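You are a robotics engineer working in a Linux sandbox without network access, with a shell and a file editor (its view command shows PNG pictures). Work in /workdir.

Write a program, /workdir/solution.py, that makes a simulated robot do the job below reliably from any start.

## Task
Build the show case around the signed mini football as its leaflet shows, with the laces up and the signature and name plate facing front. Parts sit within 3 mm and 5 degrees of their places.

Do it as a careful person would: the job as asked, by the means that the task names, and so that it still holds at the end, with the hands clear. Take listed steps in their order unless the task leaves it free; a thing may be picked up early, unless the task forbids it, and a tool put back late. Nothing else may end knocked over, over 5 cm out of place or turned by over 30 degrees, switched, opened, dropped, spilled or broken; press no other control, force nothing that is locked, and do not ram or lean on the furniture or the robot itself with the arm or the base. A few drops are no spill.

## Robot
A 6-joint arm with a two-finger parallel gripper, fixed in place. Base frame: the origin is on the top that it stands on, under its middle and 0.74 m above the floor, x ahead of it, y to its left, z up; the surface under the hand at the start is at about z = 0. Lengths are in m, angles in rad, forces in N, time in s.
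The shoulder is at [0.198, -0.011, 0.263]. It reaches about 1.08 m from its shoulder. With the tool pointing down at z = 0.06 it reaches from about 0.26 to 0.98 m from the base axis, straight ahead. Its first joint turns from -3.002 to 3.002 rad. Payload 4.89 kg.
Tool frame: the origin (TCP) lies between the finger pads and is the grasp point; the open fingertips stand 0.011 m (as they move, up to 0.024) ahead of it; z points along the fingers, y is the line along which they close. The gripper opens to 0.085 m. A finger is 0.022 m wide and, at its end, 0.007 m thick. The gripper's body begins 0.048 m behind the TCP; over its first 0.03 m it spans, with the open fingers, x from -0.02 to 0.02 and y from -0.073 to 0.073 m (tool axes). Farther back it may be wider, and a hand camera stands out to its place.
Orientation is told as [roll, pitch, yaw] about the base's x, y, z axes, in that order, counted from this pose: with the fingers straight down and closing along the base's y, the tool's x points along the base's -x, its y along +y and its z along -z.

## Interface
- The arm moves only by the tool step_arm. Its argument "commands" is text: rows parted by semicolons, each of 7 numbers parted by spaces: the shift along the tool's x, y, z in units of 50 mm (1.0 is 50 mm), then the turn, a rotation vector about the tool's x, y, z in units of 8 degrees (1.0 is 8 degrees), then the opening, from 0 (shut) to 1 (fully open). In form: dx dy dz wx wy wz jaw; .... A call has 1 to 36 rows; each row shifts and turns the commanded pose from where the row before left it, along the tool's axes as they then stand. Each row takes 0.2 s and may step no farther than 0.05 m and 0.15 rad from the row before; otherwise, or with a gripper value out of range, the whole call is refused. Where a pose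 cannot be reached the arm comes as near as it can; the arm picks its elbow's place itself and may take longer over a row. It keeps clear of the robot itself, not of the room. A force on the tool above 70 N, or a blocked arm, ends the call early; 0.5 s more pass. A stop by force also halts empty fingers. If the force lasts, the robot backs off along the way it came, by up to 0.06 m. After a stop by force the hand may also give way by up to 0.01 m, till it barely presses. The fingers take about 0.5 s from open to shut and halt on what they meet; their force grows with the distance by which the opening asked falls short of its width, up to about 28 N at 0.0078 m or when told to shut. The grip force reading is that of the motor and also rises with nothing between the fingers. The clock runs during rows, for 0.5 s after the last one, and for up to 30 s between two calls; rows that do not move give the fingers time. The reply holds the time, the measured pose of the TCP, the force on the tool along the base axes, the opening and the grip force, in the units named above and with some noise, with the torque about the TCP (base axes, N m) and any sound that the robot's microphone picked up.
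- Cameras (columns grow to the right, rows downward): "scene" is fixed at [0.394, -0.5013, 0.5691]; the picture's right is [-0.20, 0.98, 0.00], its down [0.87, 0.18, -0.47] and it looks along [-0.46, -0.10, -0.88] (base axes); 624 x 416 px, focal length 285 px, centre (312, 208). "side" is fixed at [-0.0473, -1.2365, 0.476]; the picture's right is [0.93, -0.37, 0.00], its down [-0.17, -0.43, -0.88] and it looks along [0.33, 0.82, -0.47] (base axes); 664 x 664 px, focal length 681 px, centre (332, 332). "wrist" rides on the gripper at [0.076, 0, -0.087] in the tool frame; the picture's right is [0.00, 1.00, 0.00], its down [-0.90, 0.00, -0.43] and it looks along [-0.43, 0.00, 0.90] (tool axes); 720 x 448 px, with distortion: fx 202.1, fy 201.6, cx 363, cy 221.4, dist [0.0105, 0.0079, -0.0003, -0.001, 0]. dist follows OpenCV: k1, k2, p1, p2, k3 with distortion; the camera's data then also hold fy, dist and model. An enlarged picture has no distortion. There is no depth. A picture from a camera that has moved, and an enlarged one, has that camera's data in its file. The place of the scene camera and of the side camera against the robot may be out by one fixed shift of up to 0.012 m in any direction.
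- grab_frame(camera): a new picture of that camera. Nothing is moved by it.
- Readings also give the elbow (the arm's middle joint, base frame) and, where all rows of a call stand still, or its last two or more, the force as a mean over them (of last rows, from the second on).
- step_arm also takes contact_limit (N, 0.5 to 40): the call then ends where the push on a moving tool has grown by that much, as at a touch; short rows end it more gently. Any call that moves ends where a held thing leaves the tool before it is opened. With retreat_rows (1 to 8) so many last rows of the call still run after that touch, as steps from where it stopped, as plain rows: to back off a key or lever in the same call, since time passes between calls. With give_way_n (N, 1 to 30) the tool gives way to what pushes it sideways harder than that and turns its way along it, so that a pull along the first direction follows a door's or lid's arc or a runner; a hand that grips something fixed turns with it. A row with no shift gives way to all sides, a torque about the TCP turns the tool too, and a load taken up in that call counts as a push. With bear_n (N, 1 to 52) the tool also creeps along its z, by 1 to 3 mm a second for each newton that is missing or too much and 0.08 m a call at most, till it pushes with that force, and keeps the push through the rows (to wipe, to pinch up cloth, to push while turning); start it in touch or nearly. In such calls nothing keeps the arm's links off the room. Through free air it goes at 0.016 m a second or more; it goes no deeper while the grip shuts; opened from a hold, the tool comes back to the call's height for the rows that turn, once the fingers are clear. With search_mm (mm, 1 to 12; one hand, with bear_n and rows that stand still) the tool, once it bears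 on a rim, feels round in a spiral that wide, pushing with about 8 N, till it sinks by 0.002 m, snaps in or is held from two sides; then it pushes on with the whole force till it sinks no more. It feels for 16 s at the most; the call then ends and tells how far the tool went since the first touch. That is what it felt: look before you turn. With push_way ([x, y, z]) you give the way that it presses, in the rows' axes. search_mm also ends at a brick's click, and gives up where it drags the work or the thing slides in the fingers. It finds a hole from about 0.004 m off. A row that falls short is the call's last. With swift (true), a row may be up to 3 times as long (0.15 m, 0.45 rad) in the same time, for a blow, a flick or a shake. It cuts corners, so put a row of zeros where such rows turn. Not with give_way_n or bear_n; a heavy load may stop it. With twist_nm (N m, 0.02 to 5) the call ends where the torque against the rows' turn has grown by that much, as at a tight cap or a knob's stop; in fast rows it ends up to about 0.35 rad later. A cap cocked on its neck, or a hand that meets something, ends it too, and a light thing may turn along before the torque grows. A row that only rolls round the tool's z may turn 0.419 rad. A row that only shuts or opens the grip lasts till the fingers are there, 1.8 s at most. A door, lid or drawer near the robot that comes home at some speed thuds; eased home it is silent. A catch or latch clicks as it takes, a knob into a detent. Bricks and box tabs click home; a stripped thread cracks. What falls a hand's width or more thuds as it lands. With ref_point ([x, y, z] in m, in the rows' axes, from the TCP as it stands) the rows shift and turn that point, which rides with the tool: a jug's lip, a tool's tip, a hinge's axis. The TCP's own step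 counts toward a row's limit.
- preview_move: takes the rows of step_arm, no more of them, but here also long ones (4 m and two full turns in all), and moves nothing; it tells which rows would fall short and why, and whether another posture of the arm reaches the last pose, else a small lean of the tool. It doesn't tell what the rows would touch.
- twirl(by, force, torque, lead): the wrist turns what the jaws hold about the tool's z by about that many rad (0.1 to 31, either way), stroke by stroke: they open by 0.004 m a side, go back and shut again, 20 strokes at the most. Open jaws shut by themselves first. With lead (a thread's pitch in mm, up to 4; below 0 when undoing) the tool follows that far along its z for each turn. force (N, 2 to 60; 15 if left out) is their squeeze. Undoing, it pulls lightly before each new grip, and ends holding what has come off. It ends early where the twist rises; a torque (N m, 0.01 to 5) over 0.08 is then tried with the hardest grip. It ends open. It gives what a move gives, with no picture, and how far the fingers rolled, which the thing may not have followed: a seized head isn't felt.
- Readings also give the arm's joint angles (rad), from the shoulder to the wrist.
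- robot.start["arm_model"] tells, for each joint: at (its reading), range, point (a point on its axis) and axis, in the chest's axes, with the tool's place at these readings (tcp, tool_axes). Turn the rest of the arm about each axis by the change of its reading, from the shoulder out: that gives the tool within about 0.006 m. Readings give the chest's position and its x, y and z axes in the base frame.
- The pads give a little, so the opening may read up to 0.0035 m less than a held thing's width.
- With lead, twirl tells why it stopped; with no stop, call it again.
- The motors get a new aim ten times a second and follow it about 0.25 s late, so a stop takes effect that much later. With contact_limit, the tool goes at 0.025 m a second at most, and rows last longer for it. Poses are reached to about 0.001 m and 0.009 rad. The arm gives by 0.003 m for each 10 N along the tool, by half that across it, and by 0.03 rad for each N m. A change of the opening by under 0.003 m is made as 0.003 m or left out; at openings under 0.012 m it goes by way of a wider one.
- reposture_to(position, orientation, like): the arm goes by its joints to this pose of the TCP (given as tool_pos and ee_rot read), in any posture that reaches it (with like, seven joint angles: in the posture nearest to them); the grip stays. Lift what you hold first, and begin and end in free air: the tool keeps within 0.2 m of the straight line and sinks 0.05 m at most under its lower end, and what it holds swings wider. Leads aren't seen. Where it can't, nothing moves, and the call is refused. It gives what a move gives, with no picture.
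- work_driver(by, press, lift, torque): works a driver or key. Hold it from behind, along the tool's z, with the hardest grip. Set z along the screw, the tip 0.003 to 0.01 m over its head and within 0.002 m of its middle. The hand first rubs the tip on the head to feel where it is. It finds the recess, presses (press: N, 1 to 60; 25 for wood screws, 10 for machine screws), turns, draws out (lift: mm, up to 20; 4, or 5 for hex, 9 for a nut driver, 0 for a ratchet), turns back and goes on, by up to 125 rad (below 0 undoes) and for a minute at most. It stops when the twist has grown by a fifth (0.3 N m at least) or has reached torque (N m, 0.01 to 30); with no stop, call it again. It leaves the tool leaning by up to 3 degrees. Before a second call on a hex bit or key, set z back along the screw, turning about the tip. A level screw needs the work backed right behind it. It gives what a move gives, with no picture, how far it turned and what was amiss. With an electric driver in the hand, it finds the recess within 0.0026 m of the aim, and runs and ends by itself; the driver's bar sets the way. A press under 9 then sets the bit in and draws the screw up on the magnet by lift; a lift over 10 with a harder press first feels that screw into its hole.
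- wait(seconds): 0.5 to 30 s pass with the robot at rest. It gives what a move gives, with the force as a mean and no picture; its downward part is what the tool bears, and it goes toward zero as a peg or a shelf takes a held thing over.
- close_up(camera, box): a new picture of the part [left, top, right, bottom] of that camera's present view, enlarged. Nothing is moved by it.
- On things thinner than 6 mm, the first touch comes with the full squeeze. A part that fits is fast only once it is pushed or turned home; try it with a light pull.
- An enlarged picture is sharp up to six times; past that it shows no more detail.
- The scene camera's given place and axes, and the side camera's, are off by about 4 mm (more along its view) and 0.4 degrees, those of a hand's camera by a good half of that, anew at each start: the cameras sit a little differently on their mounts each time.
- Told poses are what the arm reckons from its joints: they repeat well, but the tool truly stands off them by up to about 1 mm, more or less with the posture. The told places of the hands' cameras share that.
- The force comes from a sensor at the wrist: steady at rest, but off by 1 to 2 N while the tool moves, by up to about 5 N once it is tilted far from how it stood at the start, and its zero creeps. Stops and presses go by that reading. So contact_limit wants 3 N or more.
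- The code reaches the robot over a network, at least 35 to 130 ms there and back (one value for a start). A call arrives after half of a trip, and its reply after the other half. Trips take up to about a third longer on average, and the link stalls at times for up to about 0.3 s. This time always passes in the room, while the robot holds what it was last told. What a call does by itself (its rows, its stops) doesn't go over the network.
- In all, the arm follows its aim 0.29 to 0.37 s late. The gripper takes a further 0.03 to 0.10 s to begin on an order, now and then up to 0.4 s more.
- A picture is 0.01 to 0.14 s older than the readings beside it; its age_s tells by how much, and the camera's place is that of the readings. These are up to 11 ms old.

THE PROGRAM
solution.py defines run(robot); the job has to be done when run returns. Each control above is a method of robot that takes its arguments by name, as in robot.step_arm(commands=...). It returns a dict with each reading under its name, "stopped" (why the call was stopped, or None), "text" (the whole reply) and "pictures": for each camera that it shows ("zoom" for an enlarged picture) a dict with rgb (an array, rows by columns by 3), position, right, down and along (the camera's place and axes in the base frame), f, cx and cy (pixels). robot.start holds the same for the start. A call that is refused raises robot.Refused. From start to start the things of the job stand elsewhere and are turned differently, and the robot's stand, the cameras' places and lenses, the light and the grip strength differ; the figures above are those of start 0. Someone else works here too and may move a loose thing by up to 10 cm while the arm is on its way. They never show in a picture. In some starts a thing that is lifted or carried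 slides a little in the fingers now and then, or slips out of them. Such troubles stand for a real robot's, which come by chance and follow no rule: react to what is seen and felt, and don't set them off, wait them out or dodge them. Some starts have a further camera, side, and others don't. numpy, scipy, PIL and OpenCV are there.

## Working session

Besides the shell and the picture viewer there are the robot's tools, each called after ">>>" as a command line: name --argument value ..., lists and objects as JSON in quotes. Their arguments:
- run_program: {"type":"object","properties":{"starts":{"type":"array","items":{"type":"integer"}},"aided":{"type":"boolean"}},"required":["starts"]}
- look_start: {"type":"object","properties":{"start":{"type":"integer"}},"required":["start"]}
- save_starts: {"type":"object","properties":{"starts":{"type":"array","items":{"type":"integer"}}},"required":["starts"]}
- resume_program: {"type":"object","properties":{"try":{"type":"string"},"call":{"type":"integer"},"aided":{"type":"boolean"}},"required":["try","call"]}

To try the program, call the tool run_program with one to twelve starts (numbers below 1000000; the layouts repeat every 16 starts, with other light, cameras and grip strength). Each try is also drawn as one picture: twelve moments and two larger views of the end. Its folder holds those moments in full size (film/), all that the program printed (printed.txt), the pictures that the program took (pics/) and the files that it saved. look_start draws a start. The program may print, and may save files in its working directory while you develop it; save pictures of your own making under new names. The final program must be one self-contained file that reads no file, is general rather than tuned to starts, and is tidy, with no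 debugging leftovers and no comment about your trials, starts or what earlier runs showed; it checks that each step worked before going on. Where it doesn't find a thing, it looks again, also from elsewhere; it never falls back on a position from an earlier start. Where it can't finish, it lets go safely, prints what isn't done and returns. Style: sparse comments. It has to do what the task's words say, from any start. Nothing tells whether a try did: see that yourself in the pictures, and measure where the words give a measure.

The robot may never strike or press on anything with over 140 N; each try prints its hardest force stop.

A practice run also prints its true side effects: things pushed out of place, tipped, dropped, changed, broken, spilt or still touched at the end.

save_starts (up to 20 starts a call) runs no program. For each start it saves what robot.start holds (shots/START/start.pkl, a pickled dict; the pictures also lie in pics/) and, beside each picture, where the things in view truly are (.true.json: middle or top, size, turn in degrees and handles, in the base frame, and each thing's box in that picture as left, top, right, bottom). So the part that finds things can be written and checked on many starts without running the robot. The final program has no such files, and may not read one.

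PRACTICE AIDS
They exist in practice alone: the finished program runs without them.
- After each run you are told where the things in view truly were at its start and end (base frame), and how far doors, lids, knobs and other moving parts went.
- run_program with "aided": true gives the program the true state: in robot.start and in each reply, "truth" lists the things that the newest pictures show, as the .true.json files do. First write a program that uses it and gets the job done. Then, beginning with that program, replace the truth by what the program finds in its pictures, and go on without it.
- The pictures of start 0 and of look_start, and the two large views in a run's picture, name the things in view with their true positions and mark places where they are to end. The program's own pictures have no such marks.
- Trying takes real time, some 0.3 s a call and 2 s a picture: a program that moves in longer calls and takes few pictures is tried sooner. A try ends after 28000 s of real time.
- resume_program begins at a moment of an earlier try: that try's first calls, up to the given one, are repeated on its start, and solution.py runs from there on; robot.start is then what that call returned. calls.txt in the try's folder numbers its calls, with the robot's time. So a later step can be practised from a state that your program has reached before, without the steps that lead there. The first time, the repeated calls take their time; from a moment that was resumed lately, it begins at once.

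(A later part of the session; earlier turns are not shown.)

```bash
cd /workdir; cat src/g_job.py
```

```text
# ---------------------------------------------------------------- what stands where

STATIONS = [(0.22, -0.75), (0.22, -0.45), (0.22, -0.15)]
OUTER_STATIONS = [(0.42, 0.0), (0.42, -0.35), (0.42, -0.7), (0.25, -0.9), (0.0, -0.7), (0.02, -0.4)]
STOCK = {CRADLE: 1, BALL: 1, LID: 1, LONG_PANE: 2, SHORT_PANE: 2, POST: 4, PLATE: 1}
TABLE = [box((0, 0, -50), (2000, 2000, 50))]


class Part:
    def __init__(self, shape, T):
        self.shape, self.pose, self.built_in = shape, T, False
        self.holder = moved(flat(*T[:3, 3], yaw_of(T)), shape.holder)

    def boxes(self):
        return moved(self.pose, self.shape.bulk)

    def outer(self, margin):
        return apply(self.pose, signs(3) * (self.shape.half + margin))


class Bench:
    def __init__(self, camera):
        self.camera, self.arm = camera, camera.arm
        self.parts, self.base, self.boards, self.fixtures, self.mistaken = [], None, [], [], []

    def loose(self, shape):
        return [p for p in self.parts if p.shape is shape and not p.built_in]

    def obstacles(self, part):
        return self.boards + self.fixtures + [b for p in self.parts for b in p.holder + (p.boxes() if p is not part else [])]

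    def looks_at(self, part, views, offset=np.eye(4)):
        cover = [b for p in self.parts for b in p.holder + (moved(p.pose, p.shape.opaque) if p is not part else [])]
        return looks_at(part.shape, [view.behind(cover) for view in views], offset)

    def measure(self, part, views, *args, **options):
        return fit(self.looks_at(part, views), part.pose, *args, **options)

    def sweep_table(self, stations):
        """Views from the stations, beginning at the nearer end, and the area that they show."""
        ends = [np.linalg.norm(self.arm.pose[:2, 3] - stations[k]) for k in (0, -1)]
        views = self.camera.scan(stations if ends[0] < ends[1] else stations[::-1], 0.25)
        return views, np.min(stations, axis=0) - 0.3, np.max(stations, axis=0) + 0.3

    def look_around(self, middle, half=0.17):
        return self.camera.scan([middle - 0.05 * X, middle + 0.05 * X], half), middle[:2] - half, middle[:2] + half

    def survey(self):
        views, low, high = self.sweep_table(STATIONS)
        self.camera.balance(views)
        self.find_base(views, low, high)
        for attempt in range(3):
            if self.calibrate():
                break
            self.find_base(*self.look_around(self.base.pose[:3, 3], 0.22))
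        else:
            raise Trouble("the base cannot be measured")
        for view in views:
            view.frame = view.told @ self.camera.mount
        for quality, T in search(BOARD, views, low, high, 4):
            if quality > 0.2 and clearance(moved(T, BOARD.bulk), self.boards) > -10 * MM:
                self.boards += moved(T, BOARD.bulk)
                views += self.camera.scan([T[:3, 3]], 0.13)
        self.take_stock(views, low, high)

    def find_base(self, *sight):
        for stations in (STATIONS, OUTER_STATIONS, None):
            found = search(BASE, *sight, 2, best=1)
            if found and found[0][0] > 0.2:
                if self.base is None:
                    self.base = Part(BASE, found[0][1])
                    self.base.built_in = True
                    self.parts.append(self.base)
                return self.move_base(found[0][1])
            if stations:
                sight = self.sweep_table(stations)
        raise Trouble("the base is nowhere to be seen")

    def move_base(self, T):
        change = T @ inv(self.base.pose)
        for part in self.parts:
            if part.built_in:
                part.pose = change @ part.pose

    def calibrate(self):
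        base, views, poses = self.base, [], []
        first = yaw_of(self.arm.pose @ DOWN)
        for k, height in enumerate((0.3, 0.3, 0.22, 0.3, 0.22, 0.22)):
            yaw = first + k * math.tau / 6
            eye = apply(flat(*base.pose[:2, 3], 0, yaw), (-0.05, 0.075 * (-1) ** k, height))
            view = self.camera.look_from(eye, base.outer(12 * MM), yaw)
            T, share = self.measure(base, [view], [.01, .01, .004, .01, .01, .1], [.006, .006, .004, 0, 0, .04])
            if share < 0.6:
                return False
            views.append(view)
            poses.append(T)
            self.move_base(flat(*T[:2, 3], BASE.rest, yaw_of(T)))
        self.move_base(self.camera.calibrate(base.pose, poses, views))
        return True

    def take_stock(self, views, low, high):
        """Finds the loose parts within an area anew."""
        self.parts = [p for p in self.parts if p.built_in or (p.pose[:2, 3] < low).any() or (p.pose[:2, 3] > high).any()]
        for shape, count in STOCK.items():
            missing = count - sum(p.shape is shape for p in self.parts)
            found = search(shape, views, low, high, 3 * missing + 4) if missing else []
            found = [(q * 0.7 ** sum(p.shape is shape and gap(p.pose, T)[0] < 0.01 for p in self.mistaken), T) for q, T in found]
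            for quality, T in sorted(found, key=lambda item: -item[0]):
                part, others = Part(shape, T), [b for p in self.parts for b in p.holder + p.boxes()]
                on_board = not part.holder or clearance(part.holder, self.boards) < 2 * MM
                if missing and quality > (0.24 if on_board else 0.4) and clearance(part.boxes(), others) > -1.5 * MM:
                    self.parts.append(part)
                    missing -= 1

    def fetch(self, shape):
        """The loose part of this shape that is nearest to the base."""
        for stations in (STATIONS, OUTER_STATIONS):
            if not self.loose(shape):
                self.mistaken = []
                self.take_stock(*self.sweep_table(stations))
        if not self.loose(shape):
            raise Trouble(f"no {shape.name} is to be seen")
        return min(self.loose(shape), key=lambda p: gap(p.pose, self.base.pose)[0])

    def side_views(self, part):
        """Views of a part from two sides, its front and back where they can be had."""
        x, y = unit(part.pose[:3, :2].T * (1, 1, 0))
        y = y * np.sign(y @ (self.arm.pose[:3, 3] - part.pose[:3, 3]) + 1e-9)
        views = []
        for side in (y, -y, x, -x):
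            eye = np.r_[(part.pose[:3, 3] + 0.16 * side)[:2], VIEW_Z]
            if len(views) < 2 and hidden(part.outer(0), eye, STAND).mean() < 0.2:
                with contextlib.suppress(NoViewpoint):
                    views.append(self.camera.look_from(eye, part.outer(12 * MM)))
        return views

    def inspect(self, part):
        """Measures a part from its sides, and tells its front by the writing."""
        shape, views = part.shape, self.side_views(part)
        tilt = {CRADLE: (.2, .2), POST: (.01, .01)}.get(shape, (.02, .003))
        T, share = self.measure(part, views, [.01, .01, .004, *tilt, .1], [.006, .006, .009, 0, 0, .06], reaches=ROUGH)
        if share < shape.proof:
            self.mistaken.append(part)
            raise Trouble(f"the {shape.name} is not where it was")
        if part.holder and abs(T[2, 3] - shape.rest) < 2.5 * MM:
            T[2, 3] = shape.rest
        if shape in (BALL, PLATE):
            marks = [writing(shape, T @ S, views) for S in HALF_TURN]
            marks = [0.055 if mark is None else mark for mark in marks]
            if max(marks) < 1.6 * min(marks):
                raise Trouble(f"the {shape.name} shows no writing")
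            T = T @ HALF_TURN[int(np.argmax(marks))]
        part.pose = T

    def lean(self, part, place):
        """How far a part leans in its slot, seen from the end that is farther from the robot."""
        along = part.pose[:3, 0] * np.sign(part.pose[:3, 0] @ (part.pose[:3, 3] - SHOULDER))
        view = self.camera.look_from(np.r_[(part.pose[:3, 3] + 0.17 * along)[:2], 0.3], part.outer(8 * MM))
        self.measure_base()
        part.pose = self.base.pose @ place
        T, share = self.measure(part, [view], [.001, .001, .0005, .2, .003, .01], [0, .0015, 0, .18, 0, 0])
        return gap(T, part.pose)[1] if share > 0.45 else math.inf

    def measure_base(self):
        """Measures the base and the posts in it from where the hand is; tells whether they are still there."""
        members = [p for p in self.parts if p.built_in and p.shape in (BASE, POST)]
        view = self.camera.shoot(np.vstack([p.outer(3 * MM) for p in members]))
        looks = [look for p in members for look in self.looks_at(p, [view], inv(self.base.pose) @ p.pose)]
        T, share = fit(looks, self.base.pose, [.003, .003, .0002, 1e-4, 1e-4, .02], [.003, .003, 0, 0, 0, .02])
        if share > 0.35:
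            self.move_base(T)
        return share > 0.35


# ---------------------------------------------------------------- the job

class Step:
    """A part's place on the base, how far it goes in after passing the rim, and its play (millimetres)."""

    def __init__(self, shape, at, entry, play, yaw=0):
        self.shape, self.entry, self.play = shape, entry * MM, play * MM
        self.place = flat(*np.array(at) * MM, math.radians(yaw))


PLATE_STEP = Step(PLATE, (0, SLOT_Y, 16), 8, 0.6)
STEPS = [Step(CRADLE, (0, CASE_Y, 14), 5, 0.6),
         Step(BALL, (0, CASE_Y, 43.4), 4, 1.0),
         PLATE_STEP,
         *(Step(POST, (i * POST_X, CASE_Y + j * POST_Y, 41.5), 14, 0.45) for i, j in signs(2)),
         *(Step(SHORT_PANE, (i * POST_X, CASE_Y, 48), 75, 0.6, yaw=90) for i in (-1, 1)),
         *(Step(LONG_PANE, (0, CASE_Y + j * POST_Y, 48), 75, 0.6) for j in (1, -1)),
         Step(LID, (0, CASE_Y, 94), 8.5, 1.2)]
LEANS = np.radians([0, 12, -12, 24, -24, 36, -36])
PROBES = np.array([(0, 0), (0, 0), (1, 0), (-1, 0), (0, 1), (0, -1), (2, 0), (-2, 0), (3, 0), (-3, 0)]) * 0.8 * MM
HOVER, MEASURING_HEIGHT = 7 * MM, 40 * MM


class Hold:
    """How a part is gripped: the tool's pose on it, and where it then is in the hand."""

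    def __init__(self, part, grasp, width, bite, place):
        self.part, self.grasp, self.width, self.bite, self.place = part, grasp, width, bite, place
        self.in_hand, self.origin = inv(grasp), part.pose
        upright = (part.pose @ grasp)[2, 2] < -0.99
        self.backoff = pose(-(bite + 0.02 if upright else 0.07) * Z)

    def note(self, tool, keep=(1, 1, 1)):
        """Takes the part's measured pose, as far as flat pads let it lie so."""
        slip = inv(tool) @ self.part.pose @ self.grasp
        turns = (1, 1, 1) if self.part.shape in (BALL, LID) else Y
        self.in_hand = pose(slip[:3, 3] * keep, turn_of(slip) * turns) @ inv(self.grasp)


class Job:
    def __init__(self, robot):
        self.arm = Arm(robot)
        self.camera = Camera(robot, self.arm)
        self.bench = Bench(self.camera)
        self.hold, self.done = None, 0

    def holds(self, part, step):
        """Ways to take a part and put it in, the best first."""
        shape, others, options = part.shape, self.bench.obstacles(part) + TABLE + STAND, []
        for (turn, width, tip, bite), flip, lean in itertools.product(shape.grips, (0, 180), LEANS):
            depth = (bite / 2 - 11 * abs(math.sin(lean))) / math.cos(lean) * MM - fingertip(width * MM)
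            grasp = flat(0, 0, (tip + bite / 2) * MM, math.radians(turn + flip)) @ DOWN @ pose(turn=lean * Y)
            grasp = grasp @ pose(depth * Z)
            hand, take = fingers(width * MM + 12 * MM) + PALM + WRIST, part.pose @ grasp
            if not within_limits(take):
                continue
            room = clearance(moved(take, hand), others)
            for S in shape.turns:
                hold = Hold(part, grasp, width * MM, bite * MM, step.place @ S)
                put = self.bench.base.pose @ hold.place @ grasp
                if room > 0 and within_limits(put):
                    rising = [shifted(take @ hold.backoff, z * Z) for z in (0, 0.03, 0.06)]
                    load = hand + moved(hold.in_hand, shape.bulk)
                    least = min(room, clearance(moved(put, hand), others), 4 * MM,
                                *(clearance(moved(T, load), STAND) for T in rising))
                    turning = abs(swing(self.arm.pose, take)) + abs(swing(take, put))
                    if least > 0:
                        options.append((4 * abs(lean) + 0.1 * turning - least / MM, hold))
        return [hold for _, hold in sorted(options, key=lambda option: option[0])]

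    def choose_hold(self, part, step):
        for hold in self.holds(part, step)[:30]:
            take, put = part.pose @ hold.grasp, self.bench.base.pose @ hold.place @ hold.grasp
            above = take @ hold.backoff
            if self.arm.can_follow(route(self.arm.pose, above) + [take, above] + route(above, put)):
                return hold
        raise Trouble(f"no way to grip the {part.shape.name}")

    def approach(self, hold):
        self.arm.jaw = (hold.width + 12 * MM) / FULL_OPENING
        self.arm.travel(hold.part.pose @ hold.grasp @ hold.backoff)

    def close_on(self, hold):
        arm, name = self.arm, hold.part.shape.name
        if arm.follow([hold.part.pose @ hold.grasp], step=5 * MM, rest=2, contact_limit=6):
            arm.go(arm.pose @ hold.backoff, step=10 * MM)
            raise Trouble(f"the fingers met something at the {name}")
        arm.grip(0)
        if abs(arm.width - hold.width + 0.5 * MM) > 2 * MM:
            self.let_go()
            raise Trouble(f"the fingers missed the {name}")

    def take(self, part, step):
        arm = self.arm
        self.bench.inspect(part)
        hold = self.choose_hold(part, step)
        self.approach(hold)
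        view = self.camera.shoot(part.outer(5 * MM))
        part.pose, share = self.bench.measure(part, [view], [.002, .002, .001, .01, .005, .02], [.002, .002, .002, 0, 0, 0])
        if share < part.shape.proof - 0.1:
            raise Trouble(f"the {part.shape.name} is not where it was")
        self.close_on(hold)
        self.hold = hold
        hold.note(arm.pose, keep=(1, 0, 1))
        hold.origin = arm.pose @ hold.in_hand
        arm.go(shifted(arm.pose, 22 * MM * Z), shifted(arm.pose @ hold.backoff, 22 * MM * Z), step=8 * MM)

    def still_held(self):
        return self.hold is not None and self.arm.width > 0.5 * self.hold.width

    def measure_held(self, turn=0.06):
        """Measures the part in the hand, where it may have slid down and turned between the pads."""
        arm, hold, part = self.arm, self.hold, self.hold.part
        last = arm.pose @ hold.in_hand
        top = shifted(last, ((arm.pose @ inv(hold.grasp)) - last)[2, 3] * Z)
        starts = [shifted(top, -slide * Z) for slide in np.arange(0, hold.bite, 6 * MM)]
        view = self.camera.shoot(np.vstack([apply(T, signs(3) * (part.shape.half + 6 * MM)) for T in starts]))
        looks = self.bench.looks_at(part, [view])
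        pads = flat(*apply(arm.pose, (fingertip(arm.width) - hold.bite / 2) * Z), yaw_of(arm.pose @ DOWN))
        loose = 0.02 if part.shape in (BALL, LID) else 0.001
        prior = [.0004, .001, .004, loose, .001 + turn / 3, loose]
        fits = [fit(looks, last, prior, [0, .001, 0, 0, 0, 0], pads, FINE[1:])]
        fits += [fit(looks, T, prior, [0, .001, .0035, 0, turn, 0], pads) for T in starts]
        scores = [share + level_share(looks, T) + 0.12 * (k == 0) for k, (T, share) in enumerate(fits)]
        part.pose, share = fits[np.argmax(scores)]
        if share < 0.3 or not self.still_held():
            raise Trouble(f"the {part.shape.name} does not sit in the hand")
        hold.note(arm.pose)

    def let_go(self):
        self.hold = None
        self.arm.grip(self.arm.width + 10 * MM)
        self.arm.go(shifted(self.arm.pose, 35 * MM * Z), step=10 * MM)

    def seat(self, goal, entry, play, aside):
        """One attempt at lowering the held part to the goal; tells whether it got there, else lifts it clear."""
        arm, hold = self.arm, self.hold

        def short():
            return (arm.pose @ hold.in_hand)[2, 3] - goal[2, 3]

        across = unit(arm.pose[:3, 1] * (1, 1, 0))
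        over = shifted(goal @ inv(hold.in_hand), aside[0] * np.cross(across, Z) + aside[1] * across + (entry + HOVER) * Z)
        feet = apply(hold.in_hand, np.c_[signs(2), -np.ones(4)] * hold.part.shape.half)
        free = not arm.follow([over], step=5 * MM, contact_limit=4)
        free = free and arm.settle(over, feet, 0.45 * play) and not arm.feel_down(HOVER + 3 * MM, 2.5)
        if free and entry > 20 * MM:
            free = not arm.follow([shifted(arm.pose, (12 * MM - short()) * Z)], step=2.5 * MM, contact_limit=4)
        borne, near = not free or arm.feel_down(short() + 10 * MM, 3), min(entry / 2, 3 * MM)
        if short() > near or not self.still_held():
            self.measure_held(turn=0)
        if borne and short() < near:
            hold.part.pose = arm.pose @ hold.in_hand
            return True
        arm.go(shifted(arm.pose, max(entry + MEASURING_HEIGHT - short(), 0) * Z), step=8 * MM)
        return False

    def put(self, step):
        bench, hold, part = self.bench, self.hold, self.hold.part
        self.arm.travel(shifted(bench.base.pose @ hold.place, (step.entry + MEASURING_HEIGHT) * Z) @ inv(hold.in_hand))
        for aside in PROBES:
            self.measure_held()
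            if not bench.measure_base():
                raise BaseMoved("the base is not where it was")
            if self.seat(bench.base.pose @ hold.place, step.entry, step.play, aside):
                break
        else:
            raise Trouble(f"the {part.shape.name} does not go in")
        self.let_go()
        if not self.check(part, hold.place):
            raise Trouble(f"the {part.shape.name} is not in its place")

    def check(self, part, place):
        """Counts a part as built in if it is seen at its place."""
        bench = self.bench
        bench.measure_base()
        part.pose = bench.base.pose @ place
        for look in (lambda: [self.camera.shoot(part.outer(5 * MM))], lambda: bench.side_views(part)):
            T, share = bench.measure(part, look(), [.002, .002, .003, .02, .02, .03], [.002, .002, .006, 0, 0, 0])
            distance, angle = gap(T, part.pose)
            if share > 0.45 and distance < 2.5 * MM and angle < math.radians(4):
                part.pose, part.built_in = shifted(part.pose, (T - part.pose)[:3, 3] * (.5, .5, 0)), True
                part.holder, bench.fixtures = [], bench.fixtures + part.holder
                return True
        return False

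    def straighten_plate(self):
        """The name plate has play in its slot and may tip; a pinch sets it upright again."""
        part = next(p for p in self.bench.parts if p.shape is PLATE)
        for attempt in range(5):
            with contextlib.suppress(Trouble):
                if self.bench.lean(part, PLATE_STEP.place) < math.radians(2.8):
                    return
                hold = self.choose_hold(part, PLATE_STEP)
                self.approach(hold)
                self.bench.measure_base()
                part.pose = self.bench.base.pose @ PLATE_STEP.place
                self.close_on(hold)
                self.let_go()
        print("the name plate may not stand upright")

    def put_back(self):
        """Sets a held part down where it was taken."""
        hold = self.hold
        self.arm.travel(shifted(hold.origin, (14 * MM + MEASURING_HEIGHT) * Z) @ inv(hold.in_hand))
        for aside in PROBES:
            with contextlib.suppress(Trouble):
                self.measure_held()
                if self.seat(hold.origin, 14 * MM, 0.6 * MM, aside):
                    break
        else:
            self.arm.feel_down(20 * MM + MEASURING_HEIGHT, 3)
        self.let_go()

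    def recover(self, part):
        """Empties the hand and looks again where a part was last; it may have dropped into its place."""
        hold, last = self.hold, part.pose
        if self.still_held():
            self.put_back()
            last = part.pose
        elif hold:
            last = self.arm.pose @ hold.in_hand
            self.let_go()
            if np.linalg.norm((self.bench.base.pose @ hold.place - last)[:2, 3]) < 0.03 and self.check(part, hold.place):
                return
        part.pose = last
        self.bench.take_stock(*self.bench.look_around(last[:3, 3]))

    def build(self):
        self.arm.come_forward()
        self.bench.survey()
        for step in STEPS:
            for attempt in range(5):
                part = self.bench.fetch(step.shape)
                try:
                    self.take(part, step)
                    self.put(step)
                    break
                except Trouble as trouble:
                    print(f"trying again: {trouble}")
                    self.recover(part)
                    if part.built_in:
                        break
                    if isinstance(trouble, BaseMoved):
                        self.bench.find_base(*self.bench.look_around(self.bench.base.pose[:3, 3], 0.22))
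            else:
                raise Trouble(f"the {step.shape.name} failed too often")
            self.done += 1
            if step in STEPS[3:-2]:
                self.straighten_plate()

    def withdraw(self):
        with contextlib.suppress(Trouble):
            if self.still_held():
                self.put_back()
        with contextlib.suppress(Trouble):
            self.arm.go(shifted(self.arm.pose, max(0.0, TRAVEL_Z + 0.04 - self.arm.pose[2, 3]) * Z))


def run(robot):
    job = Job(robot)
    try:
        job.build()
        print("the show case is built")
    except (Trouble, robot.Refused) as trouble:
        print(f"stopped: {trouble}; not built in: {', '.join(step.shape.name for step in STEPS[job.done:])}")
    job.withdraw()
```

```bash
cd /workdir; cat src/a_geo.py src/b_shapes.py src/c_fit.py
```

```text
"""Builds the football show case in the order of its leaflet.

Every part is found by its colour, then measured by fitting its edges in enlarged pictures of
the hand camera. Held parts are measured again over their places, felt in, and checked afterwards.
"""
import contextlib
import copy
import itertools
import math

import cv2
import numpy as np
from scipy.ndimage import gaussian_filter1d
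from scipy.optimize import least_squares
from scipy.spatial.transform import Rotation

MM = 1e-3
X, Y, Z = np.eye(3)


class Trouble(Exception):
    """A step did not work."""


class NoViewpoint(Trouble):
    pass


class BaseMoved(Trouble):
    pass


# ---------------------------------------------------------------- poses (4 x 4 matrices)

def pose(at=(0, 0, 0), turn=(0, 0, 0)):
    T = np.eye(4)
    T[:3, :3] = Rotation.from_rotvec(turn).as_matrix()
    T[:3, 3] = at
    return T


def flat(x, y, z, yaw=0.0):
    return pose((x, y, z), yaw * Z)


def inv(T):
    return np.linalg.inv(T)


def apply(T, points):
    return np.asarray(points) @ T[:3, :3].T + T[:3, 3]


def shifted(T, by):
    return pose(by) @ T


def turn_of(T):
    return Rotation.from_matrix(T[:3, :3]).as_rotvec()


def gap(A, B):
    """Distance and angle between two poses."""
    D = inv(A) @ B
    return np.linalg.norm(D[:3, 3]), np.linalg.norm(turn_of(D))


def yaw_of(T):
    return math.atan2(T[1, 0] - T[0, 1], T[0, 0] + T[1, 1])


def wrap(angle):
    return (angle + math.pi) % math.tau - math.pi


def unit(v):
    return v / (np.linalg.norm(v, axis=-1, keepdims=True) + 1e-12)


def dot(a, b):
    return (a * b).sum(-1)


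def ramp(v, low, high):
    return np.clip((v - low) / (high - low), 0, 1)


def signs(n):
    return np.array(list(itertools.product((-1.0, 1.0), repeat=n)))


def box(centre, half):
    """A box given in millimetres, as (pose, half sizes)."""
    return pose(np.array(centre) * MM), np.array(half) * MM


def moved(T, boxes):
    return [(T @ B, half) for B, half in boxes]


def corners(boxes):
    return np.vstack([apply(B, signs(3) * half) for B, half in boxes])


def inside(points, boxes, margin=0.0):
    hit = np.zeros(len(points), bool)
    for B, half in boxes:
        hit |= (np.abs(apply(inv(B), points)) < half + margin).all(1)
    return hit


def hidden(points, eye, boxes):
    """Which points a box hides from the eye."""
    hit = np.zeros(len(points), bool)
    for B, half in boxes:
        local = inv(B)
        p = apply(local, points)
        ray = apply(local, eye) - p + 1e-12
        a, b = (-half - p) / ray, (half - p) / ray
        enter, leave = np.minimum(a, b).max(1), np.maximum(a, b).min(1)
        hit |= (enter < leave) & (leave > 0) & (enter < 1)
    return hit


def clearance(first, second):
    """A lower bound on the distance between two sets of boxes; below zero they overlap."""
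    least = math.inf
    for (A, a), (B, b) in itertools.product(first, second):
        apart = B[:3, 3] - A[:3, 3]
        if np.linalg.norm(apart) - np.linalg.norm(a) - np.linalg.norm(b) < least:
            u, v = A[:3, :3].T, B[:3, :3].T
            axes = unit(np.vstack([u, v, np.cross(u[:, None], v).reshape(9, 3) + 1e-6 * Z]))
            least = min(least, (np.abs(axes @ apart) - np.abs(axes @ u.T) @ a - np.abs(axes @ v.T) @ b).max())
    return least


# ---------------------------------------------------------------- colours (of white-balanced pixels)

def hues(rgb):
    r, g, b = np.moveaxis(rgb + 6.0, -1, 0)
    return np.log(r / g), np.log(b / g), (r + g + b) / 3


def salmon(rgb):
    red, blue, light = hues(rgb)
    return ramp(red, .06, .12) * ramp(red, .48, .4) * ramp(blue + .5 * red, -.19, -.11) * ramp(light, 30, 45)


def wood(rgb):
    red, blue, light = hues(rgb)
    return ramp(red, .02, .08) * ramp(blue + .5 * red, -.11, -.17) * ramp(blue, -.58, -.48) * ramp(light, 30, 45)


def green(rgb):
    red, blue, light = hues(rgb)
    return ramp(red, -.42, -.6) * ramp(blue, -.2, -.35) * ramp(light, 18, 30)


def leather(rgb):
    red, blue, light = hues(rgb)
    return ramp(red - blue, .54, .66) * ramp(red, .18, .28) * ramp(blue, -.08, -.16)


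def gold(rgb):
    red, blue, light = hues(rgb)
    return ramp(blue, -.48, -.62) * ramp(red, -.02, .08) * ramp(red, .42, .32) * ramp(light, 12, 20)


def metal(rgb):
    red, blue, light = hues(rgb)
    return np.maximum(ramp(np.abs(red + .04), .2, .14) * ramp(blue, -.3, -.2), ramp(light, 40, 28))


def cyan(rgb):
    red, blue, light = hues(rgb)
    return ramp(red, -.04, -.12) * ramp(blue - red, 0, .12) * ramp(light, 25, 40)


def black(rgb):
    red, blue, light = hues(rgb)
    return ramp(light, 75, 50) * ramp(np.hypot(red, blue), .6, .4)


# ---------------------------------------------------------------- the parts

HALF_TURN = [np.eye(4), pose(turn=math.pi * Z)]
QUARTER_TURNS = [pose(turn=k * math.pi / 2 * Z) for k in range(4)]


class Shape:
    """A part made of boxes with rounded edges, less some cut-out boxes; the origin is its middle.

    `levels` are the heights of its middle and of its plainest cross-sections before it is taken,
    `grips` are (turn about z, width, height of the fingertips, depth between the pads), all in millimetres.
    `holder` is the box that it first stands in, `turns` are the turns that leave it looking the same,
    and `proof` is the share of its outline that a close look must find.
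    """

    def __init__(self, name, colour, levels, boxes, cuts=(), bulk=None, bevel=0.7, piece=3.0,
                 grips=(), holder=(), turns=HALF_TURN, proof=0.65, shiny=False):
        self.name, self.colour, self.shiny, self.bevel = name, colour, shiny, bevel * MM
        self.rest, *self.levels = np.array(levels) * MM
        self.grips, self.holder, self.turns, self.proof = grips, list(holder), turns, proof
        self.opaque, self.bulk = boxes, bulk or boxes
        self.half = np.abs(corners(self.bulk)).max(0)
        pieces = []
        for (B, half), axis, side in itertools.product([*boxes, *cuts], range(3), signs(2)):
            along, u, v = np.roll(np.eye(3), -axis, 0)
            length = 2 * half[axis] - 2 * self.bevel - 0.6 * MM
            if length < 1.2 * MM:
                continue
            n = math.ceil(length / piece / MM)
            steps = ((np.arange(n) + .5) / n - .5) * length
            points = B[:3, 3] + half * (side[0] * u + side[1] * v) + steps[:, None] * along
            around = [points + 0.1 * MM * (a * u + b * v) for a, b in signs(2)]
            solid = np.array([inside(q, boxes) & ~inside(q, cuts) for q in around])
            for k in np.flatnonzero(solid.sum(0) == 1):
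                a, b = signs(2)[solid[:, k].argmax()]
                pieces.append([points[k], along * length / n / 2, -a * u, -b * v])
        self.pieces = np.array(pieces)

    def outline(self, eye):
        """Pieces of the edges in sight: middles, half lengths, normals, and which are creases, not outline."""
        points, along, n1, n2 = np.moveaxis(self.pieces, 1, 0)
        sight = unit(eye - points)
        out = unit(np.cross(along, sight))
        out *= np.sign(dot(out, n1 + n2))[:, None]
        facing = np.sort([dot(n1, sight), dot(n2, sight)], axis=0)
        crease = facing[0] > 0.12
        normal = np.where(crease[:, None], unit(n1 + n2), out)
        keep = (facing[1] > 0) & ~hidden(points + 0.3 * MM * normal, eye, self.opaque) & (crease | (facing[0] < 0))
        return (points + self.bevel * (normal - n1 - n2))[keep], along[keep], out[keep], crease[keep]

    def flank(self, x, z):
        """Points of the front where writing would be, for x and z from -1 to 1."""
        return np.stack(np.broadcast_arrays(.85 * x, -1.0, .3 + .5 * z), -1) * self.half


class Ball(Shape):
    @staticmethod
    def radius(x):
        return 26.7 * MM * (1 - (x / (47.5 * MM)) ** 2) ** 0.77

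    def outline(self, eye):
        x = np.tile(np.linspace(-45, 45, 31) * MM, 2)
        r = self.radius(x)
        slope = (self.radius(x + 1e-5) - r) / 1e-5
        reach = (r + slope * (eye[0] - x)) / math.hypot(eye[1], eye[2])
        angle = math.atan2(eye[2], eye[1]) + np.repeat([-1, 1], 31) * np.arccos(np.clip(reach, -1, 1))
        points = np.c_[x, r * np.cos(angle), r * np.sin(angle)]
        out = unit(np.c_[-slope, np.cos(angle), np.sin(angle)])
        keep = np.abs(reach) < 1
        return points[keep], (unit(np.cross(out, eye - points)) * MM)[keep], out[keep], ~keep[keep]

    def flank(self, x, z):
        radius, angle = self.radius(22 * MM * x), np.radians(30 + 22 * z)
        return np.stack([22 * MM * x, -radius * np.cos(angle), radius * np.sin(angle)], -1)


def pane(name, half):
    rim = [b for i in (-1, 1) for b in (box((i * (half - .5), 0, 0), (.5, 1.5, 37)), box((0, 0, i * 36.5), (half, 1.5, .5)))]
    return Shape(name, cyan, (46, 83), rim, bulk=[box((0, 0, 0), (half, 1.5, 37))],
                 bevel=0.3, piece=4, grips=[(0, 3, 7, 30)], holder=[box((0, 0, -30), (half + 7, 8, 7))])


CASE_Y, POST_X, POST_Y, SLOT_Y = 9.8, 62.05, 45.05, -60.4
BOARD = Shape("board", wood, (4.5, 9), [box((0, 0, 0), (130, 115, 4.5))], piece=10)
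BASE = Shape("base", salmon, (11, 20), [box((0, 0, 0), (80.15, 72.15, 11))],
             [box((i * POST_X, CASE_Y + j * POST_Y, 4), (7.85, 7.85, 7)) for i, j in signs(2)]
             + [box((0, CASE_Y, 9), (29.15, 21.4, 2)), box((0, SLOT_Y, 7), (35.6, 2.05, 4))],
             piece=4, turns=[np.eye(4)])
CRADLE = Shape("cradle", green, (13, 18), [box((0, 0, 0), (28.4, 21, 8))], [box((0, 0, 4), (24.4, 17, 4))],
               grips=[(0, 42, -1.5, 9.5), (90, 57, -1.5, 9.5)])
BALL = Ball("football", leather, (35, 38),
            [box((0, 0, 0), half) for half in ((46, 8, 8), (33, 17, 17), (22, 26, 12), (22, 12, 26))],
            grips=[(0, 52, -12, 24)], holder=[box((0, 0, -22), (29, 22, 4))], turns=[np.eye(4)], proof=0.45)
PLATE = Shape("name plate", gold, (22, 32), [box((0, 0, 0), (35, 1.4, 13))], bevel=0.4,
              grips=[(0, 3, -2.5, 15.5)], holder=[box((0, 0, -9), (42, 8, 4))], turns=[np.eye(4)])
POST = Shape("post", metal, (53.5, 28, 50, 74, 96), [box((i * 4.8, j * 4.8, 0), (2.7, 2.7, 44.5)) for i, j in signs(2)]
             + [box((0, 0, 0), (3.5, 3.5, 44.5))], bulk=[box((0, 0, 0), (7.5, 7.5, 44.5))],
             grips=[(0, 15, 12.5, 32), (90, 15, 12.5, 32)], holder=[box((0, 0, -37.5), (14, 14, 7))],
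             turns=QUARTER_TURNS, proof=0.8, shiny=True)
SHORT_PANE, LONG_PANE = pane("short pane", 40.5), pane("long pane", 57.5)
LID = Shape("lid", black, (25, 19),
            [b for i in (-1, 1) for b in (box((i * 72.8, 0, -9.7), (1.5, 57.3, 6.3)),
                                             box((0, i * 55.8, -9.7), (74.3, 1.5, 6.3)))],
            bulk=[box((0, 0, -9.7), (74.3, 57.3, 6.3)), box((0, 0, 6), (11.5, 11.5, 10))], piece=5,
            grips=[(0, 23, -1, 17), (90, 23, -1, 17)], proof=0.5)


# ---------------------------------------------------------------- pictures and edge fitting

class View:
    """A picture without distortion; `cover` holds the boxes that may stand in front of things."""

    def __init__(self, picture, gains=1.0, mount=np.eye(4), cover=()):
        self.rgb = (picture["rgb"] * gains).astype(np.float32)
        self.f, self.centre = picture["f"], np.array([picture["cx"], picture["cy"]])
        self.told = np.eye(4)
        axes = np.c_[picture["right"], picture["down"], picture["along"]]
        self.told[:3, :3] = Rotation.from_matrix(axes).as_matrix()
        self.told[:3, 3] = picture["position"]
        self.frame, self.cover = self.told @ mount, list(cover)

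    @property
    def eye(self):
        return self.frame[:3, 3]

    def behind(self, boxes):
        view = copy.copy(self)
        view.cover = self.cover + boxes
        return view

    def project(self, points):
        local = apply(inv(self.frame), points)
        return self.centre + self.f * local[..., :2] / np.maximum(local[..., 2:], 1e-3)

    def frames(self, points):
        uv = self.project(points)
        return ((uv > 3) & (uv < np.array(self.rgb.shape[1::-1]) - 4)).all(-1)

    def shows(self, points):
        return self.frames(points) & ~hidden(points, self.eye, self.cover)

    def sample(self, uv, image=None):
        image = self.rgb if image is None else image
        grid = uv.reshape(len(uv), -1, 2).astype(np.float32)
        return cv2.remap(image, grid, None, cv2.INTER_LINEAR).reshape(*uv.shape[:-1], *image.shape[2:])


class Edges:
    """How strongly a view shows a part's edge, at steps across each piece of its expected outline."""

    STEPS = 24

    def __init__(self, shape, T, view, reach):
        points, along, out, crease = shape.outline(apply(inv(T), view.eye))
        points, along, out = apply(T, points), along @ T[:3, :3].T, out @ T[:3, :3].T
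        keep = view.shows(points + along) & view.shows(points - along) & view.shows(points + 0.7 * MM * out)
        self.points, along, self.out, self.crease = points[keep], along[keep], out[keep], crease[keep]
        self.view, self.count = view, int(keep.sum())
        if not self.count:
            return
        uv = view.project(self.points)
        lengthwise = view.project(self.points + along) - uv
        across = (view.project(self.points + 1e-4 * self.out) - uv) / 1e-4
        way = unit(lengthwise)
        across -= way * dot(across, way)[:, None]
        pixel = 1 / np.median(np.linalg.norm(across, axis=1))
        self.step = (reach + 3 * pixel) / self.STEPS
        self.offsets = np.arange(-self.STEPS, self.STEPS + 1) * self.step
        grid = (uv[:, None, None] + self.offsets[:, None, None] * across[:, None, None]
                + np.linspace(-.9, .9, 7)[:, None] * lengthwise[:, None, None])
        colours = view.sample(grid).mean(2)
        blur = max(0.6 * pixel / self.step, 0.7)
        slope = np.linalg.norm(gaussian_filter1d(colours, blur, axis=1, order=1, mode="nearest"), axis=2)
        self.contrast = slope * max(1.5 * blur, pixel / self.step) * 2.5
        like, aside = shape.colour(colours), round(max(1.8 * pixel / self.step, 1))
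        inner, outer = (like.take(np.arange(len(self.offsets)) + k, axis=1, mode="clip") for k in (-aside, aside))
        likely = np.where(self.crease[:, None], np.maximum(inner, outer), inner * (1 - 0.4 * outer))
        trust = 0.7 + 0.2 * likely if shape.shiny else 0.2 + 0.8 * likely
        self.strength = trust * self.contrast / (self.contrast + 5 + 0.25 * colours.mean(2))
        self.pixel = pixel
        self.length = np.clip(np.linalg.norm(lengthwise, axis=1) * pixel / MM, 0.1, 1)
        self.weight = self.length * (1 - 0.6 * self.crease)

    def jacobian(self, frame):
        """Outward shift of each piece for small shifts and turns in the given frame."""
        points, out = apply(inv(frame), self.points), self.out @ frame[:3, :3]
        return np.c_[out, np.cross(points, out)]

    def peaks(self, spread):
        """Offset and strength of the likeliest edge across each piece."""
        c = self.contrast
        top = (c[:, 1:-1] >= c[:, :-2]) & (c[:, 1:-1] > c[:, 2:])
        odds = self.strength[:, 1:-1] ** 2 * top * np.exp(-0.5 * (self.offsets[1:-1] / spread) ** 2)
        rows, k = np.arange(self.count), odds.argmax(1) + 1
        a, b, d = c[rows, k - 1], c[rows, k], c[rows, k + 1]
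        fine = np.clip(0.5 * (a - d) / np.minimum(a - 2 * b + d, -1e-6), -.5, .5)
        return self.offsets[k] + fine * self.step, self.strength[rows, k] * (odds.max(1) > 0)


FINE, ROUGH = (2, 1.2, 0.7, 0.6), (3, 2, 1.5, 1.3)


def nudged(T, frame, by):
    return frame @ pose(by[:3], by[3:]) @ inv(frame) @ T


def looks_at(shape, views, offset=np.eye(4)):
    """What a fit goes by: shapes, each with its offset from the fitted pose and a view of it."""
    return [(shape, offset, view) for view in views]


def sighted(looks, T, reach):
    return [e for e in (Edges(shape, T @ offset, view, reach) for shape, offset, view in looks) if e.count]


def sweep(looks, T, frame, spans, prior):
    """The best pose on a grid over the given spans of the frame's six freedoms."""
    ends = apply(inv(frame) @ T, signs(3) * looks[0][0].half)
    size = np.r_[1, 1, 1, [np.linalg.norm(np.cross(ends, axis), axis=1).max() for axis in (X, Y, Z)]]
    reach = float(np.linalg.norm(spans * size))
    seen = sighted(looks, T, reach)
    if not seen:
        return T
    jacobians = [e.jacobian(frame) for e in seen]
    lever = np.percentile(np.abs(np.vstack(jacobians)), 90, axis=0)
    counts = np.minimum(np.ceil(spans * lever / max(0.5 * MM, reach / 20)), 12).astype(int)
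    grid = np.array(list(itertools.product(*(np.linspace(-s, s, 2 * n + 1) if n else [0.0]
                                             for s, n in zip(spans, counts)))), np.float32)
    # Pieces that alone tell of a freedom count for more.
    scaled = np.vstack([J * spans * e.weight[:, None] ** 0.5 for e, J in zip(seen, jacobians)])
    spread = np.linalg.inv(scaled.T @ scaled + (2 * MM) ** 2 * np.eye(6))
    score = np.zeros(len(grid))
    for e, J in zip(seen, jacobians):
        weight = e.weight * np.minimum(dot(J * spans @ spread, J * spans) + 0.3 / len(scaled), 0.3)
        strength = gaussian_filter1d(e.strength * weight[:, None], 0.6, axis=1)
        for row, j in zip(strength, J / e.step):
            score += row[np.clip(np.rint(grid @ j).astype(int) + e.STEPS, 0, 2 * e.STEPS)]
    score *= np.exp(-0.02 * ((grid / prior) ** 2).sum(1))
    return nudged(T, frame, grid[score.argmax()].astype(float))


def robust_step(J, offsets, weights, prior, drift, scale):
    """Least squares step that plays down outliers and is drawn back to the prior."""
    step = np.zeros(J.shape[1])
    for _ in range(6):
        w = weights / (1 + ((offsets - J @ step) / scale) ** 2) ** 2 / (0.3 * MM) ** 2
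        normal = J.T @ (J * w[:, None]) + np.diag(prior ** -2.0)
        step = np.linalg.solve(normal, J.T @ (w * offsets) - drift / prior ** 2)
    return step


def fit(looks, T, prior, spans=None, frame=None, reaches=FINE):
    """Fits a part's pose to its edges. Gives the pose and the share of its outline that was found."""
    frame, prior, start = T if frame is None else frame, np.array(prior), T
    if spans is not None and looks:
        T = sweep(looks, T, frame, np.array(spans), prior)
    share = 0.0
    for reach in np.array(reaches) * MM:
        seen = sighted(looks, T, reach)
        if sum(e.count for e in seen) < 8:
            return T, 0.0
        pixel = np.mean([e.pixel for e in seen])
        offsets, strength = np.hstack([e.peaks(max(0.6 * reach, pixel)) for e in seen])
        J, weight = np.vstack([e.jacobian(frame) for e in seen]), np.hstack([e.weight for e in seen])
        drift = inv(frame) @ T @ inv(start) @ frame
        step = robust_step(J, offsets, strength * weight, prior, np.r_[drift[:3, 3], turn_of(drift)],
                           max(0.6 * reach, pixel))
        T = nudged(T, frame, step)
        found = np.abs(offsets - J @ step) < max(0.6 * reach, 0.8 * pixel)
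        share = np.average(found * ramp(strength, 0.1, 0.28), weights=weight * np.hstack([1.01 - e.crease for e in seen]))
    return T, float(share)


def level_share(looks, T):
    """The share found of those edges that tell a part's height."""
    found, weights = [np.zeros(1)], [np.full(1, 1e-3)]
    for e in sighted(looks, T, 0.7 * MM):
        offsets, strength = e.peaks(max(0.4 * MM, e.pixel))
        found.append((np.abs(offsets) < max(0.5 * MM, e.pixel)) * ramp(strength, 0.1, 0.28))
        weights.append(e.length * e.out[:, 2] ** 2 + 1e-3)
    return np.average(np.hstack(found), weights=np.hstack(weights))


def best_of(fits):
    return max(fits, key=lambda result: result[1])
```

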